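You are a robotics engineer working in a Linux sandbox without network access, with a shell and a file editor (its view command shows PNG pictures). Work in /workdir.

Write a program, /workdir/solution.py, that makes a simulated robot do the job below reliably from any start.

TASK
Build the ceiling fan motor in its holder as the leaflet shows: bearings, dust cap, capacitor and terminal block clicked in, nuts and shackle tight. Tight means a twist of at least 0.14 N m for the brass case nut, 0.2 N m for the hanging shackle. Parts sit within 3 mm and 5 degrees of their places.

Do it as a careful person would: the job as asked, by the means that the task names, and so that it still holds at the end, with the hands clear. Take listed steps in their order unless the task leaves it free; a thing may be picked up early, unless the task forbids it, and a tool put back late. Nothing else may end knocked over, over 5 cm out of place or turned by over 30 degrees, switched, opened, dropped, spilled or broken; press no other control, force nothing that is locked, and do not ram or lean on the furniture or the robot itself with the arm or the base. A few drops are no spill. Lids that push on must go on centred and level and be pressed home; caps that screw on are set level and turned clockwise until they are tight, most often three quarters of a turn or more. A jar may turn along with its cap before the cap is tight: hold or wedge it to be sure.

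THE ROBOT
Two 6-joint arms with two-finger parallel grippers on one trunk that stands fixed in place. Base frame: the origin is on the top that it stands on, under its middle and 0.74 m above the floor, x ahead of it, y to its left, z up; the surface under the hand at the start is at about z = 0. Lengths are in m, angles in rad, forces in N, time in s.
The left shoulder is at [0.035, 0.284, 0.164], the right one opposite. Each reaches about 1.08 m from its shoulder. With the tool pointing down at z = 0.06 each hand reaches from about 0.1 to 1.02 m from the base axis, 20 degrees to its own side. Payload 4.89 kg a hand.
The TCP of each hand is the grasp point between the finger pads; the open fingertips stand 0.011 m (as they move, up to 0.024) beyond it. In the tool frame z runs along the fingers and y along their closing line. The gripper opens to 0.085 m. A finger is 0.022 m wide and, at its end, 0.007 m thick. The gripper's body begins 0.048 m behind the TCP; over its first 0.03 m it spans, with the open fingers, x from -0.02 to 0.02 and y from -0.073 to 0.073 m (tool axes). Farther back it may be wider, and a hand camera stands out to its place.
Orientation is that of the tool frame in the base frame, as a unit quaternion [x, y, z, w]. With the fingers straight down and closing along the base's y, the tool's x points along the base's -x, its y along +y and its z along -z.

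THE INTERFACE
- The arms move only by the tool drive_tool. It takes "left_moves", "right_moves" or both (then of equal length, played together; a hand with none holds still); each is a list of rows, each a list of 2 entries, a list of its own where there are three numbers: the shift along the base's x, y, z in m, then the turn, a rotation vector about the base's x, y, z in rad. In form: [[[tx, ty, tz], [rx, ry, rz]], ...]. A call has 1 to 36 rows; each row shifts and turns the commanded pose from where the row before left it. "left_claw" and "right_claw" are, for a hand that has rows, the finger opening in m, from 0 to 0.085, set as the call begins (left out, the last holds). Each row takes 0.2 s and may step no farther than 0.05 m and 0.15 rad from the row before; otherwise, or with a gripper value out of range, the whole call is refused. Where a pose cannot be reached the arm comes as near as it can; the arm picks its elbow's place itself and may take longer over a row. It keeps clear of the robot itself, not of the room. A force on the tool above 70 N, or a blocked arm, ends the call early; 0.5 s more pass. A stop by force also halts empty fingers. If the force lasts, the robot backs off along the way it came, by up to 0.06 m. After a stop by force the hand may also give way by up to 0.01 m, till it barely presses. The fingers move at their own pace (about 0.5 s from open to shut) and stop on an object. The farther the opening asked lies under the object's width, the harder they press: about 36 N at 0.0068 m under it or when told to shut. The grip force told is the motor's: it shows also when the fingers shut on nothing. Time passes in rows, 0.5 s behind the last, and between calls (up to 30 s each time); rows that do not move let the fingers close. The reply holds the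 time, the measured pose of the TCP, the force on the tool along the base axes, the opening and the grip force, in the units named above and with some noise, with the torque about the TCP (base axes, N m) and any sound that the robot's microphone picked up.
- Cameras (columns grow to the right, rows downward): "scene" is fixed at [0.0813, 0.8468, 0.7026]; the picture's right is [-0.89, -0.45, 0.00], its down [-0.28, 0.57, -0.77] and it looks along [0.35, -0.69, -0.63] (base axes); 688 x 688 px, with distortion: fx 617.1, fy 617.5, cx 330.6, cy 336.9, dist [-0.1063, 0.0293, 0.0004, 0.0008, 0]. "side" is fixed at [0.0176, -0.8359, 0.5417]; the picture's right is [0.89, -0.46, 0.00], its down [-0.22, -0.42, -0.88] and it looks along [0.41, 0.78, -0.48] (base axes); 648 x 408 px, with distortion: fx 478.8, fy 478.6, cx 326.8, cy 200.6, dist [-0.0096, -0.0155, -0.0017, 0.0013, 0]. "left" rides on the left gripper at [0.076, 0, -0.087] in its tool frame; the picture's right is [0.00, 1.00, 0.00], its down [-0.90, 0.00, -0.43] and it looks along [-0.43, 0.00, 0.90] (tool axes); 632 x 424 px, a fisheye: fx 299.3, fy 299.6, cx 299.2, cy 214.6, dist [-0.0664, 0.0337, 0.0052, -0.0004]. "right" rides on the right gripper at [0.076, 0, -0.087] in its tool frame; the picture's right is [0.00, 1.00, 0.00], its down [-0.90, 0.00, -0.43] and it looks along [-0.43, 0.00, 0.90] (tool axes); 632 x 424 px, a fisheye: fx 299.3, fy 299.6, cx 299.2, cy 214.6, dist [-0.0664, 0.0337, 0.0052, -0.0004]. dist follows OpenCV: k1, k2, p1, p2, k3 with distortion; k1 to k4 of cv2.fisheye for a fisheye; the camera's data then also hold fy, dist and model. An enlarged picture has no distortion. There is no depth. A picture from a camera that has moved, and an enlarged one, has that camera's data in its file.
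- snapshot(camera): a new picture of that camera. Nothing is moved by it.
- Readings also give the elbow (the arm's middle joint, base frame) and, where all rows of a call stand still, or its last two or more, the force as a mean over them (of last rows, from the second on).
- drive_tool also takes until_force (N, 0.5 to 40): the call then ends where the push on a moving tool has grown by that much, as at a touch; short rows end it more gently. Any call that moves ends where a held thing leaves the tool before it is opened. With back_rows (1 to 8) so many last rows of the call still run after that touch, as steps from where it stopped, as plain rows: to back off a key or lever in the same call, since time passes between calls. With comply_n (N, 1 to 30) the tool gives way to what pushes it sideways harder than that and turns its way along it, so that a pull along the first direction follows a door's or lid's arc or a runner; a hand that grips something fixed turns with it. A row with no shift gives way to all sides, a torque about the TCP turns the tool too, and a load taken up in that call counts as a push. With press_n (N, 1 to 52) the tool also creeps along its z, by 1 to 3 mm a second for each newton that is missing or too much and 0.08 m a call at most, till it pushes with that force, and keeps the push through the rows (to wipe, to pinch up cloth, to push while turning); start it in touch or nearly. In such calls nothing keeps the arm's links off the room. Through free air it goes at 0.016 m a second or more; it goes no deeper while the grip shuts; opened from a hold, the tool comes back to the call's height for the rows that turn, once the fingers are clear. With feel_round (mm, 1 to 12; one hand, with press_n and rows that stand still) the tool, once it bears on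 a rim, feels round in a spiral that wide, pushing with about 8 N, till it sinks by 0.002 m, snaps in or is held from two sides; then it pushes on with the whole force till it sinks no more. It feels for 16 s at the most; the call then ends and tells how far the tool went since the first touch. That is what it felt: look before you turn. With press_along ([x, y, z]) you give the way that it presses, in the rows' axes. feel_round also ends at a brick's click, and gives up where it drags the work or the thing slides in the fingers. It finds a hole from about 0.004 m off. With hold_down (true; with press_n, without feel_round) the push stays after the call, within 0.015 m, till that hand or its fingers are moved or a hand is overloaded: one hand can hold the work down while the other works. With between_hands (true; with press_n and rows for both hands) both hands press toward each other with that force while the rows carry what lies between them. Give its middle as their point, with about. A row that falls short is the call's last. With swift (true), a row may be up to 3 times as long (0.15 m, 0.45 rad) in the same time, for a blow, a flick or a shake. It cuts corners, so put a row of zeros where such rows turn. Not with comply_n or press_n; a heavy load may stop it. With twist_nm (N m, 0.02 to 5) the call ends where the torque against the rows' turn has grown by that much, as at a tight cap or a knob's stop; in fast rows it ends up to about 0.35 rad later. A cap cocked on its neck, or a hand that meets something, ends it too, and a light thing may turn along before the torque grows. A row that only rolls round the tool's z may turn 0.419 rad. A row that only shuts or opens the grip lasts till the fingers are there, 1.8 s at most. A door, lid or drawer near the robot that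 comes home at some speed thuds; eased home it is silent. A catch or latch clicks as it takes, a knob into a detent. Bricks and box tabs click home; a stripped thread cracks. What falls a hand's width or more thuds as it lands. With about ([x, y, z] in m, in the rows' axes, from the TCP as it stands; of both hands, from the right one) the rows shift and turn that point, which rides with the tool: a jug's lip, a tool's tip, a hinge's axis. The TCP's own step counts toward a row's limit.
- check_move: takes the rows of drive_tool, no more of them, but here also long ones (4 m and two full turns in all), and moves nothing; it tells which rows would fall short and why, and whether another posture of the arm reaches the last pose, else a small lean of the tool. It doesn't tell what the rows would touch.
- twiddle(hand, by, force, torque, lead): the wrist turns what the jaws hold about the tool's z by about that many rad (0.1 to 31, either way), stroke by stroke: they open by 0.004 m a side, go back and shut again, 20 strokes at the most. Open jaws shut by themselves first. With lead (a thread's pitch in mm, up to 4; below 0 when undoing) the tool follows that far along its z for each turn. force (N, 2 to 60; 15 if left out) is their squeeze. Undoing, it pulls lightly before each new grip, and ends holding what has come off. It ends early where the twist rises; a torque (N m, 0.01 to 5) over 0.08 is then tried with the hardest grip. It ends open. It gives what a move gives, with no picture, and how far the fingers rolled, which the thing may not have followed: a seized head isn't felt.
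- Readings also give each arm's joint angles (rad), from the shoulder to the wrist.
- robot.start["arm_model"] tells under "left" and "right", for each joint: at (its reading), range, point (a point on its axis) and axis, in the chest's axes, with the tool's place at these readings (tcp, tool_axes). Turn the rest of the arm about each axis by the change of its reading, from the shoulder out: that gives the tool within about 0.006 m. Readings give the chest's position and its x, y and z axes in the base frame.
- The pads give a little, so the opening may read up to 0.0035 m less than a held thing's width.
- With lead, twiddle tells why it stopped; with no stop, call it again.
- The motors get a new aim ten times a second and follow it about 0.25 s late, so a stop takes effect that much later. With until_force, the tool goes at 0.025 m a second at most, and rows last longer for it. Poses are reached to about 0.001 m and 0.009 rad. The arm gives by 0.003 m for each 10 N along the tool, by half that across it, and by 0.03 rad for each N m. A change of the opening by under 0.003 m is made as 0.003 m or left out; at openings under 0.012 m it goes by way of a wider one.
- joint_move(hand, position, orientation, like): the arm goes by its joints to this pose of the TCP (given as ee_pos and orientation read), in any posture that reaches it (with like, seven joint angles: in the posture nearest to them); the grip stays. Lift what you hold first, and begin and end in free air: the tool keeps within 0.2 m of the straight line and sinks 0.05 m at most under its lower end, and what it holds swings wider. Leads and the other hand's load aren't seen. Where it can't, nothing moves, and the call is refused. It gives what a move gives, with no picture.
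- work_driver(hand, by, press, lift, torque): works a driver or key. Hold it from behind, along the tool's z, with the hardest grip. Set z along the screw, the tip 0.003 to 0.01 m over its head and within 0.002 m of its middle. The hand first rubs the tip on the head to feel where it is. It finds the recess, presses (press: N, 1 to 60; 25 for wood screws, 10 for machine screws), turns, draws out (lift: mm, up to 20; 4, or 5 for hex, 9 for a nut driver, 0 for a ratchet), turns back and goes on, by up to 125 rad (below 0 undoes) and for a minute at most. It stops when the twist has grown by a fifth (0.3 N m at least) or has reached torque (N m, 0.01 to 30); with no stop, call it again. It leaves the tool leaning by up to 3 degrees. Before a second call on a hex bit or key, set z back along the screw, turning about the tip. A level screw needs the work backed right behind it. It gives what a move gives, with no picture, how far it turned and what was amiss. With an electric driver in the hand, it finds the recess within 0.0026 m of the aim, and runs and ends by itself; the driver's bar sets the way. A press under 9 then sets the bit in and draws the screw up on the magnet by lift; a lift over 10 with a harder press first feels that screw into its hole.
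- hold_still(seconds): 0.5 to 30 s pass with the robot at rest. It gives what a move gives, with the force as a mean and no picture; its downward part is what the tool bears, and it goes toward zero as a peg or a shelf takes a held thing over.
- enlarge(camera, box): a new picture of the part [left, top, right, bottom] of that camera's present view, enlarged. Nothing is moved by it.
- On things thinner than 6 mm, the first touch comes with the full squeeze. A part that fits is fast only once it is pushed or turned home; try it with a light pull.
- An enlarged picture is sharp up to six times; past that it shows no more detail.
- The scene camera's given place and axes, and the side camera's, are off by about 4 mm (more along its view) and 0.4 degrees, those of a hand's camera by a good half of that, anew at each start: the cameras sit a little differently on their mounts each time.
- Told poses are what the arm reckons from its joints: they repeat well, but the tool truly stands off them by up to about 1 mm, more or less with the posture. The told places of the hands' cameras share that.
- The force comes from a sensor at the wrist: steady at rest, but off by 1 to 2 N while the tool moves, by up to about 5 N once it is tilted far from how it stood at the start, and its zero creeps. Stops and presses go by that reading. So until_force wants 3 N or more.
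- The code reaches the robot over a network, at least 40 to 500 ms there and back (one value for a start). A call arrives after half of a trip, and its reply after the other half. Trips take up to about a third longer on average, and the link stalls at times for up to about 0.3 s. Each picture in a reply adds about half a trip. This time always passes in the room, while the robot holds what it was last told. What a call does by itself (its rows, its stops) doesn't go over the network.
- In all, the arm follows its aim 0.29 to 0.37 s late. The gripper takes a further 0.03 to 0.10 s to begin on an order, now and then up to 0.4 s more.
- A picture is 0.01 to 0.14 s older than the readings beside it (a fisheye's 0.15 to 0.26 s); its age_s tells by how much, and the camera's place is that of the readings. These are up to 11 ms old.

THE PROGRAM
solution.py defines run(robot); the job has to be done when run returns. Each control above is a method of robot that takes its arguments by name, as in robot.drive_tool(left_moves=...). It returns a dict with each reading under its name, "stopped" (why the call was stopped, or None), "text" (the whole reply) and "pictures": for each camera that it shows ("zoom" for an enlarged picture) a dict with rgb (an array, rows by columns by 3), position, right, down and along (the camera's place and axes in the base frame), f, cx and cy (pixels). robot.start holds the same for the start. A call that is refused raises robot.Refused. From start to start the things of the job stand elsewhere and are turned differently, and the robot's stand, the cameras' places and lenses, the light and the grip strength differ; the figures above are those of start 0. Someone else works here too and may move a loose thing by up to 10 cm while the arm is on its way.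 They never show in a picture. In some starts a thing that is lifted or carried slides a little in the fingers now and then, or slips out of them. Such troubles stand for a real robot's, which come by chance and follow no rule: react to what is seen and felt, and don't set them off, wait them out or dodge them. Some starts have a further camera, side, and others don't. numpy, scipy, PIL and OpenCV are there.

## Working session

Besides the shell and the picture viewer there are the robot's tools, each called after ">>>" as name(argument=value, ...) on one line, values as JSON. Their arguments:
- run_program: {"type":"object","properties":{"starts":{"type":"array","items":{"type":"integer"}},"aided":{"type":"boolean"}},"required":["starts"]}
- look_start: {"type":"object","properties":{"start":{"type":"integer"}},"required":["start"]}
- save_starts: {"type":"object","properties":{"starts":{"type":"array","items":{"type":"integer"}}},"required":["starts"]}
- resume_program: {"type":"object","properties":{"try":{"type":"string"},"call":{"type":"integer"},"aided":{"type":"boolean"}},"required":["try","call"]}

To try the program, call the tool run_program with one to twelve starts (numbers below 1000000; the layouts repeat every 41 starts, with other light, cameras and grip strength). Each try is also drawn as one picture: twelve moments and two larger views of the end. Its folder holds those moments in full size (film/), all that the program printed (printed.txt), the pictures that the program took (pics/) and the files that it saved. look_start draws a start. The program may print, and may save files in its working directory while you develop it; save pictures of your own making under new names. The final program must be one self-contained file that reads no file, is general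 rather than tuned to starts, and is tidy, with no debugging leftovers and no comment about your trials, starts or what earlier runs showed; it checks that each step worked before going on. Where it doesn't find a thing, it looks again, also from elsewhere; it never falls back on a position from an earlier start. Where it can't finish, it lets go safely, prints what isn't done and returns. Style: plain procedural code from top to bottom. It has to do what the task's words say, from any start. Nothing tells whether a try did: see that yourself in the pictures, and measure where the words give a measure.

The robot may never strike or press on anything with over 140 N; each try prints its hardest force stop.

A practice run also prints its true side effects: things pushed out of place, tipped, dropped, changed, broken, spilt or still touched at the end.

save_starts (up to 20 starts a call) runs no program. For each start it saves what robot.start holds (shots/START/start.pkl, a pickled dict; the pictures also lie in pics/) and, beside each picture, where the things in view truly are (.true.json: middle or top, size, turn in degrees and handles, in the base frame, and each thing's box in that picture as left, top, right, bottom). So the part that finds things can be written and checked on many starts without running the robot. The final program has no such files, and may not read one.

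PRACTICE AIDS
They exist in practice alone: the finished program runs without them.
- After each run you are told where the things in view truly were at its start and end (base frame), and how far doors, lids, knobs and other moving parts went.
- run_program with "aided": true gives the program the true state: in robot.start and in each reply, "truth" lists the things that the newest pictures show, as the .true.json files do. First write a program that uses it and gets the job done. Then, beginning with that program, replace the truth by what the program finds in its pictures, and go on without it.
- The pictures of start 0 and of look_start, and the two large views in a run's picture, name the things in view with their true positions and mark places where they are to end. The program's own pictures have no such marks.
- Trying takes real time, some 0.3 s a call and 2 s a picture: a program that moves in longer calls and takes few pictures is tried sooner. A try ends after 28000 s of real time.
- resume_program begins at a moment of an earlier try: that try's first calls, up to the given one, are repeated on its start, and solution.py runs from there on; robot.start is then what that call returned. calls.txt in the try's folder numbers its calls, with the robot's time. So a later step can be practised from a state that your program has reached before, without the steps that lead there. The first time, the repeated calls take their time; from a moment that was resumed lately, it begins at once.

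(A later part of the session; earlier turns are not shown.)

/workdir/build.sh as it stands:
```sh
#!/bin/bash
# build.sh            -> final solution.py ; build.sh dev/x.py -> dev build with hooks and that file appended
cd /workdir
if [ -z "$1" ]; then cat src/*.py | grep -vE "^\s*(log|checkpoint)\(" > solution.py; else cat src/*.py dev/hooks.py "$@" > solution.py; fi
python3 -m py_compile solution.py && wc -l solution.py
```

```bash
cd /workdir && grep -n "def spill" -A14 src/30_sight.py; cat src/80_fit.py | sed -n 1,37p; sed -n 65,428p src/80_fit.py | grep -vE "^\s*(log|checkpoint)\("
```

```text
138:def spill(form, T, pic, shrink):
139-    """How much of the shape's main paint the picture shows just outside its outline."""
140-    points, uv, n, length = outline(form, T, pic, 150)
141-    side = np.c_[n, np.zeros(len(n))] @ pic['axes'] * 2.2 * MM
142-    beside = np.vstack([points + side, points - side])
143-    behind = moved(inverse(T), beside + unit(beside - pic['eye']) * 2 * form['size'])
144-    free = in_view(pic, beside) & ~hidden(moved(inverse(T), pic['eye']), behind, form['faces'])
145-    free[free] = ~hidden(pic['eye'], moved(T, behind[free]), pic['screens'][0])
146-    if free.sum() < 5 or form['paint'] in ('any', 'wood'):
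147-        return 0.
148-    weights = np.tile(length, 2)[free, None]
149-    return slide_sum(layer(pic, shrink, form['paint']), project(pic, beside[free]), weights / weights.sum(), shrink, 0)[0, 0]
150-
151-
152-def match(form, T, pics, cell=0.4 * MM, alone=True):


# ---------------------------------------------------------------- fitting a part

# Of each part: what it goes onto and, as heights of its foot over that thing's origin in mm, from where it is lowered,
# where it may catch on the way, below which it may be let go, how low the hand must be able to take it, and its home.
FITS = {'red bearing': ('case', 31, [27], 25, 23.5, 21),
        'rotor ring': ('case', 48, [44, 41], 38.5, 37.5, 34),
        'stator': ('case', 43, [39, 31], 27, 23, 22),
        'spacer': ('shaft', 181, [177, 94], 85, 60, 59.8),
        'cover': ('case', 181, [62, 51], 49, 44, 44),
        'washer': ('stud', 67, [64], 60, 56, 48.5),
        'nut': ('stud in washer', 67, [64], 60, 55, 50.5),
        'blue bearing': ('shaft', 181, [177, 94, 81], 85, 77, 74),
        'dust cap': ('shaft', 181, [167, 84, 81], 82, 77, 76.3),
        'carrier plate': ('shaft', 181, [177], 140, 94, 94),
        'terminal block': ('carrier plate', 12, [8], 7, 4, 3),
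        'capacitor': ('carrier plate', 14, [10], 9, 4, 3),
        'sleeve': ('shaft', 181, [177], 150, 122, 121.8),
        'canopy': ('shaft', 181, [139, 123, 97], 105, 95, 94.8),
        'shackle': ('shaft', 181, [177], 175, 168, 162.8)}
POCKETS = {'terminal block': (-24, 0), 'capacitor': (25, 0)}

# Parts that must not be felt into place: rubbing on the shaft's end, they would lever the parts below out of their seats.
LEVERING = ('carrier plate', 'sleeve', 'canopy', 'shackle')

# Parts that click in: the fingers' opening for pressing on them and the height of their top, in mm.
CLICKS = {'red bearing': (18, 10), 'blue bearing': (21, 11), 'dust cap': (26, 12), 'terminal block': (6, 17), 'capacitor': (17, 38)}

# Parts that screw on, and the twist in N m that makes them tight.
THREADS = {'nut': 0.14, 'shackle': 0.2}


def fitted(kind):
    return [thing for thing in known(kind) if not thing.get('loose')]


def play_of(kind):
    """How far sideways a thing in the holder may be found from its place. The carrier plate turns with the shaft."""
    return 0.008 if kind in POCKETS else 0.004


def measure(thing, pics, rises=(0,)):
    """Measures a thing in the holder, near where it is thought to be. Tells how well it matches."""
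    form, kind, T = form_of(thing), thing['kind'], thing['T']
    pics, poses = [screened(pic, thing) for pic in pics], [T]
    if kind in ('carrier plate', 'terminal block', 'capacitor', 'canopy'):
        poses += [turned(T, 0.035 * level(angle)) for angle in np.arange(6) * np.pi / 3]
    if kind in ('carrier plate', 'terminal block', 'shackle'):
        span = 90 if kind == 'shackle' else 12
        poses = [turned(P, yaw * UP) for P in poses for yaw in np.radians(np.arange(-span, span + 1, 3))]
    if kind == 'shaft':
        poses, rises = [shifted(T, (x, y, 0)) for x, y in product((-0.002, 0, 0.002), repeat=2)], (-1.5, 0, 1.5)
    tilt = 0.1 if kind in ('case', 'stud', 'stud in washer') else 1
    found = [T] + [P for _, P in search(form, poses, pics, play_of(kind), 0.4 * MM, np.array(rises) * MM)[:3]]
    found = [fit(form, P, pics, (1, 1, 0.2 if len(rises) == 1 else 1, tilt, tilt, 2), reaches=(0.8, 0.6, 0.45, 0.35, 0.25, 0.2))
             for P in found]
    T = max(found, key=lambda P: match(form, P, pics, alone=False) - 10 * apart(P, thing['T'])[0])
    if kind == 'case':
        T = turned_to_marks('studs', T, pics, 8)
    thing['T'] = T
    return match(form, T, pics, alone=False)


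def pictures_from(hand, poses, thing):
    pics = []
    for T in poses:
        travel(hand, T, claw=0.085)
        pics.append(photo(hand, middle_of(thing), form_of(thing)['size'] + 0.008))
    return pics


def take_aim(hand, T, target):
    """Measures what a part goes onto, with the hand turned as it will be at pose T. The motor has play in its holder."""
    pics = pictures_from(hand, lookouts(hand, T)[::2], target)
    before, middle = target['T'], middle_of(target)
    if measure(target, pics) < 0.3:
        target['T'] = before
        raise Trouble(f"the {target['kind']} cannot be made out")
    ray = moved(target['T'], form_of(target)['height'] * UP) - np.mean([pic['eye'] for pic in pics], 0)
    target['T'] = shifted(target['T'], ray * (middle - middle_of(target))[2] / ray[2])
    for thing in W['things'] if target['kind'] != 'carrier plate' else ():
        if thing['kind'] in (*FITS, 'case') and not thing.get('loose') and thing is not target:
            thing['T'] = shifted(thing['T'], middle_of(target) - middle)


def foot_height(hand, target):
    return moved(inverse(target['T']), (tool(hand) @ W['held'][hand]['grip'])[:3, 3])[2] / MM


def slide_on(hand, kind, target, yaw):
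    """Lowers the held part on its way home till it is held up, slowly where it may catch. Tells its height."""
    _, _, catches, _, lowest, home = FITS[kind]
    for force in (5, 7, 7):
        heights = [foot_height(hand, target)]
        while heights[-1] > home - 2:
            heights.append(heights[-1] - (1 if any(-2 < heights[-1] - z < 6 for z in catches + [lowest, home]) else 3.5))
        drive(hand, [carrying(hand, seat(kind, target, z, yaw)) for z in heights[1:]], wait=1, until_force=force)
        height = foot_height(hand, target)
        if height < lowest + 1.5 or height > heights[0] - 1:
            break
    return height


def insert(hand, kind, target, yaw):
    """Brings the held part over its target and lowers it till it is safe to let go."""
    _, start, _, safe, lowest, _ = FITS[kind]
    travel(hand, carrying(hand, seat(kind, target, start + 20, yaw)), wait=2)
    if look_in_hand(hand) and (kind == 'shackle' or within_room(hand, [(0, seat(kind, target, lowest + 2, yaw))]) is None):
        raise Trouble(f'the {kind} has slid in the fingers')
    above = carrying(hand, seat(kind, target, start, yaw))
    glide(hand, above, 0.004, until_force=6, wait=1)
    settle(hand, above)
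    for _ in range(3):
        height = slide_on(hand, kind, target, yaw)
        holding(hand)
        if height < safe or kind in LEVERING:
            break
        before = tool(hand)
        drive(hand, [], wait=4, press_n=8, feel_round=3, press_along=[0, 0, -1])
        if foot_height(hand, target) > height - 1.5:
            break
        target = dict(target, T=shifted(target['T'], (tool(hand) - before)[:3, 3] * (1, 1, 0)))
    if foot_height(hand, target) > safe:
        raise Trouble(f'the {kind} does not go in')


def press_pose(hand, thing, centre, width):
    """The pose with the most room in which the fingertips bear on the centre of the part's top."""
    around, yaw = scene(hand, [thing]), heading(W['aim'][hand][:3, 1]) + np.pi / 2
    stances = [(0, aside * MM) for aside in (0, 3, -3, 6, -6)]
    stances += [(lean, -0.011 * np.sign(lean)) for lean in np.outer(np.arange(0.1, 1.01, 0.1), (1, -1)).ravel()]
    poses = []
    for lean, aside in stances:
        R = downward(yaw, lean)
        T = frame(centre - R @ (aside, 0, finger_reach(width)), R)
        if arm_room(hand, T, hand_boxes(width), around) is not None:
            gaps = [hand_gap(shifted(T, z * UP), hand_boxes(wide, width), around['points'], 0.003)
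                    for z, wide in ((0, width), (0.014, opening(hand)))]
            poses.append((min(0.0015, *gaps), T))
    if not poses:
        raise Trouble(f"no way to press on the {thing['kind']}")
    return max(poses, key=lambda item: item[0])[1]


def bear_down(hand, zero, forces, **options):
    """Presses down with each of the forces in turn, giving way to what pushes the tool sideways."""
    for force in forces:
        aside = np.clip((force_on(hand) - zero) * 0.15, -1.2, 1.2) * (MM, MM, 0)
        drive(hand, [shifted(W['aim'][hand], aside)], wait=7, press_n=force, press_along=[0, 0, -1], **options)


def press_home(hand, thing, home, forces):
    """Presses on the part's top with both fingertips. Tells how far above its home it then is, in mm."""
    width, top = np.array(CLICKS[thing['kind']]) * MM
    T = press_pose(hand, thing, moved(home, top * UP), width)
    rise(hand, max(0.002, T[2, 3] + 0.014 - W['aim'][hand][2, 3]))
    glide(hand, shifted(T, 0.014 * UP), 0.008, until_force=6)
    set_fingers(hand, width)
    zero = force_on(hand)
    lower(hand, shifted(T, -0.004 * UP), 4, 0.001)
    bear_down(hand, zero, forces)
    glide(hand, shifted(T, 0.004 * UP), 0.003, wait=1)
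    height = lower(hand, shifted(T, -0.004 * UP), 4, 0.001) - 0.004
    glide(hand, shifted(T, 0.012 * UP), 0.004)
    return height / MM


def click_in(hand, thing, home):
    """Presses the part till it is heard to snap in, or sits as low as it does when it has."""
    for forces in ((18, 32, 32), (20, 34, 45)):
        height = press_home(hand, thing, home, forces)
        if W['heard'] and height < 2.5:
            return
    if height > 0.3:
        raise Trouble(f"the {thing['kind']} does not click in")


def window(hand, T, width, around):
    """How far the tool can roll round its axis from this pose: anticlockwise and clockwise."""
    boxes, ends = hand_boxes(width + 2 * FINGER_ROOM, width), []
    for way in (-0.1, 0.1):
        angle = 0
        while True:
            P = turned(T, (angle + way) * T[:3, 2])
            if (arm_room(hand, P, boxes, around) is None or abs(joints_for(hand, P)[5]) > JOINT_HIGH[5] - 0.12
                    or room_at(P, boxes, around, most=0.005) < 0.002):
                break
            angle += way
        ends.append(abs(angle))
    return ends


def roll(hand, T, start, end, step, claw, **options):
    """Sets the fingers at pose T rolled clockwise by start, then rolls on to end. Tells whether it was stopped."""
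    angles = np.r_[start, start, np.linspace(start, end, int(abs(end - start) / step) + 2)]
    return drive(hand, [turned(T, angle * T[:3, 2]) for angle in angles], claw, **options)


def twist_on(hand):
    return W['reading'][hand + '_torque'][2]


def upright_at(spot, tips, width, R):
    """The tool's pose straight over the spot, turned like R, with its fingertips at this height in mm."""
    return frame((*spot[:2], tips * MM + finger_reach(width)), downward(heading(R[:, 1]) + np.pi / 2))


def turn_nut_down(hand, nut, grasp, T, back, ahead):
    """Turns the nut down its stud stroke by stroke, and at last in small steps. Tells the twist it takes.

    The pads slip over the nut's ribs, so only the highest readings tell the twist.
    grasp: where the hand holds it. T: where it takes hold anew. back, ahead: how far it has room to roll."""
    angle, rolled, twists, zeros = 0., 0., np.zeros(3), [twist_on(hand)]
    while rolled < 60 and (twists > 0.1).sum() < 24 and np.sort(twists)[-3:].mean() < 1.6 * THREADS['nut']:
        if angle > ahead - 0.05:
            if grasp is not T:
                drive(hand, [], claw=nut['wide'], wait=3)
                glide(hand, turned(T, angle * T[:3, 2]), 0.002)
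            roll(hand, T, angle, -back, 0.4, nut['wide'])
            grasp, angle = T, -back
            zeros.append(twist_on(hand))
        before = joints_of(hand)[5]
        if max(twists[-4:]) > 0.07:
            roll(hand, grasp, angle, min(ahead, angle + 0.11), 0.11, 0., wait=2)
            twist = twist_on(hand) - np.mean(zeros[-6:])
        else:
            stopped = roll(hand, grasp, angle, min(ahead, angle + np.pi), 0.3, 0., wait=2, twist_nm=0.14)
            twist = 0.08 if stopped and 'torque' in stopped else twist_on(hand) - np.mean(zeros[-6:])
        gone = (joints_of(hand)[5] - before) * MIRROR[hand][1]
        angle, rolled, twists = angle + gone, rolled + max(gone, 0.1), np.r_[twists, twist]
        if abs(opening(hand) - nut['width']) > 0.004:
            raise Missing('the nut has left the fingers')
    return np.sort(twists)[-3:].mean()


def screw_nut(hand, nut):
    """Screws the nut on till it is tight, and lets go of it."""
    grasp = W['aim'][hand]
    T = upright_at(grasp[:3, 3], 69.5, nut['width'], grasp[:3, :3])
    if W['held'].pop(hand, None) and np.pi - tilt_of(grasp) > 0.035:
        grasp = T = upright_at((grasp @ nut['grip'])[:3, 3], 69.5, nut['width'], grasp[:3, :3])
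        set_fingers(hand, nut['wide'])
        glide(hand, T, 0.002)
    nut['hold'] = T
    try:
        back, ahead = window(hand, T, nut['width'], scene(hand, [nut]))
        if back + ahead < 0.6:
            raise Trouble('no room to turn the nut')
        nut['twist'] = turn_nut_down(hand, nut, grasp, T, back, ahead)
    finally:
        set_fingers(hand, nut['wide'])
    if nut['twist'] < 1.1 * THREADS['nut']:
        raise Trouble(f"the nut took a twist of only {nut['twist']:.2f} N m")


def over_shackle(hand, shackle, turn, tips):
    """Takes the open hand over the shackle, with its closing line at this angle to the pin and room to roll on.

    Gives the pose at which its fingertips are at the given height in mm, and that room."""
    poses = [upright_at(middle_of(shackle), tips, 0.025, shackle['T'][:3, :3] @ rot((turn + half) * UP)) for half in (0, np.pi)]
    T, room = max([(T, window(hand, T, 0.034, scene(hand, [shackle]))[1]) for T in poses], key=lambda item: item[1])
    travel(hand, shifted(T, (0.245 - tips * MM) * UP), claw=0.042)
    return T, room


def run_down(hand, shackle, T, strokes):
    """Runs the shackle down by half turns. The fingers drive it loosely, so that they do not lever on the shaft."""
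    back, ahead = window(hand, T, 0.034, scene(hand, [shackle]))
    if back + ahead < np.pi:
        raise Trouble('no room to turn the shackle')
    end, zero = min(ahead, np.pi), joints_of(hand)[5]
    for goal, claw in [(min(end, 0.5), 0.)] + [(end, 0.0265), (end - np.pi, 0.042)] * strokes:
        for _ in range(3):
            if not roll(hand, T, (joints_of(hand)[5] - zero) * MIRROR[hand][1], goal, 0.4, claw):
                break


def reach_canopy(hand):
    """Sets a fingertip on the canopy at each side of its boss. Gives the pose to withdraw to and the force's zero."""
    top, around = moved(fitted('canopy')[0]['T'], 0.054 * UP), scene(hand)
    for lean, yaw in product((64, 60), (80, 70, 90, 60, 100, 50, 110, 120)):
        R = downward(-np.radians(yaw) * MIRROR[hand][1], -np.radians(lean))
        T = frame(top - R @ (0.011, 0, finger_reach(0.054)), R)
        away = shifted(T, 0.008 * UP - 0.14 * R[:, 2])
        if joints_for(hand, T) is not None and route(hand, W['aim'][hand], away, hand_boxes(0.085, 0.054), around):
            travel(hand, away, claw=0.054)
            stopped, zero = glide(hand, shifted(T, 0.008 * UP), 0.01, until_force=6, wait=3), force_on(hand)
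            if stopped or lower(hand, shifted(T, -0.006 * UP), 4, 0.001) > 0.011:
                glide(hand, away, 0.01)
                raise Trouble('the fingers met something at the canopy')
            return away, zero
    raise Trouble('the canopy cannot be held')


def wind_up(hand, room):
    """Turns the gripped shackle in small steps till it is well tight or the shaft slips. Tells the twist it takes."""
    zero, twists = twist_on(hand), [0.] * 3
    while len(twists) - 3 < room / 0.12 - 1 and np.mean(twists[-3:]) < 1.4 * THREADS['shackle']:
        drive(hand, [turned(W['aim'][hand], -angle * UP) for angle in (0.06, 0.12)])
        twists.append(twist_on(hand) - zero)
    return max(np.convolve(twists, np.ones(3) / 3))


def pull_tight(hand, shackle, hold):
    """Turns the shackle by its cheeks, while both hands press so that friction holds the shaft. Tells the twist.

    hold: the force on the canopy. It is raised by steps and kept low, lest a part that has clicked in comes out."""
    (T, room), other = over_shackle(hand, shackle, 0, shackle['T'][2, 3] / MM + 48.5), OTHER[hand]
    (away, other_zero), twist = reach_canopy(other), 0.
    try:
        lower(hand, T, 5, 0.004)
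        drive(hand, [], wait=3)
        zero = force_on(hand)
        set_fingers(hand, 0.)
        if gripping(hand, 'shackle', 0.0264, 0.002):
            bear_down(other, other_zero, (12, 22, hold), hold_down=True)
            bear_down(hand, zero, (15, 30, 43, 43))
            twist = wind_up(hand, room)
            bear_down(hand, zero, (20, 2))
    finally:
        set_fingers(hand, 0.042)
        rise(hand, 0.04)
        rise(other, 0.02)
        glide(other, away)
    return twist


def screw_shackle(hand, shackle):
    """Screws the shackle on till it is tight, and lets go of it."""
    home, shackle['twist'] = shackle['home'], 0.
    if hand in W['held']:
        let_go(hand)
        T = upright_at(home[:3, 3], 196, 0.025, tool(hand)[:3, :3])
        glide(hand, T, 0.002)
        settle(hand, T)
        run_down(hand, shackle, T, 9)
    for hold in (26, 30, 33, 36):
        if step_back(hand, shackle) == 'gone':
            raise Missing('the shackle is not on the shaft')
        height = (shackle['T'] - home)[2, 3] / MM
        if height < 1.2:
            shackle['twist'] = max(shackle['twist'], pull_tight(hand, shackle, hold))
            if shackle['twist'] > 1.2 * THREADS['shackle']:
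                return
        else:
            T = over_shackle(hand, shackle, np.pi / 2, 196)[0]
            if lower(hand, T, 5, 0.004) < 0.002:
                run_down(hand, shackle, T, int(height / 0.75) + 2)
    if shackle['twist'] < THREADS['shackle']:
        raise Trouble(f"the shackle took a twist of only {shackle['twist']:.2f} N m")


def make_fast(hand, thing):
    """Screws the part tight, clicks it in or just lets go of it, as its kind asks."""
    if thing['kind'] == 'nut':
        screw_nut(hand, thing)
    elif thing['kind'] == 'shackle':
        screw_shackle(hand, thing)
    elif hand in W['held']:
        let_go(hand)
    if thing['kind'] in CLICKS:
        click_in(hand, thing, thing['home'])
    thing['fast'] = True


def verdict(thing, pics):
    """Tells whether the pictures show a part that was put in as 'home', as sitting 'high' in its place, or as 'gone'."""
    thing['T'] = thing['home']
    before, score = middle_of(thing), measure(thing, pics, np.arange(-2, 9))
    off = middle_of(thing) - before
    if score < (0.5 if 'bearing' in thing['kind'] else 0.4) or norm(off[:2]) > play_of(thing['kind']):
        return 'gone'
    if abs(off[2]) > 0.0027 or tilt_of(thing['T']) > 0.07:
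        return 'high'
    if thing['kind'] != 'shackle':
        thing['T'] = shifted(thing['T'], -off[2] * UP)
    return 'home'


def step_back(hand, thing):
    """Backs away from the part just put in and tells how it sits."""
    thing['T'] = thing['home']
    poses = lookouts(hand, W['aim'][hand])
    glide(hand, poses[1], 0.012)
    return verdict(thing, pictures_from(hand, poses[::2], thing))
```

```bash
cd /workdir && sed -i 's/    points, uv, n, length = outline(form, T, pic, 150)/    points, _, n, length = outline(form, T, pic, 150)/' src/30_sight.py && git diff --stat 2>/dev/null; diff -r src dev/src_063; cp src/*.py dev/src_063/ && ./build.sh && cp solution.py dev/final_063.py
```

```text
diff -r src/30_sight.py dev/src_063/30_sight.py
140c140
<     points, _, n, length = outline(form, T, pic, 150)
---
>     points, uv, n, length = outline(form, T, pic, 150)
2693 solution.py
```

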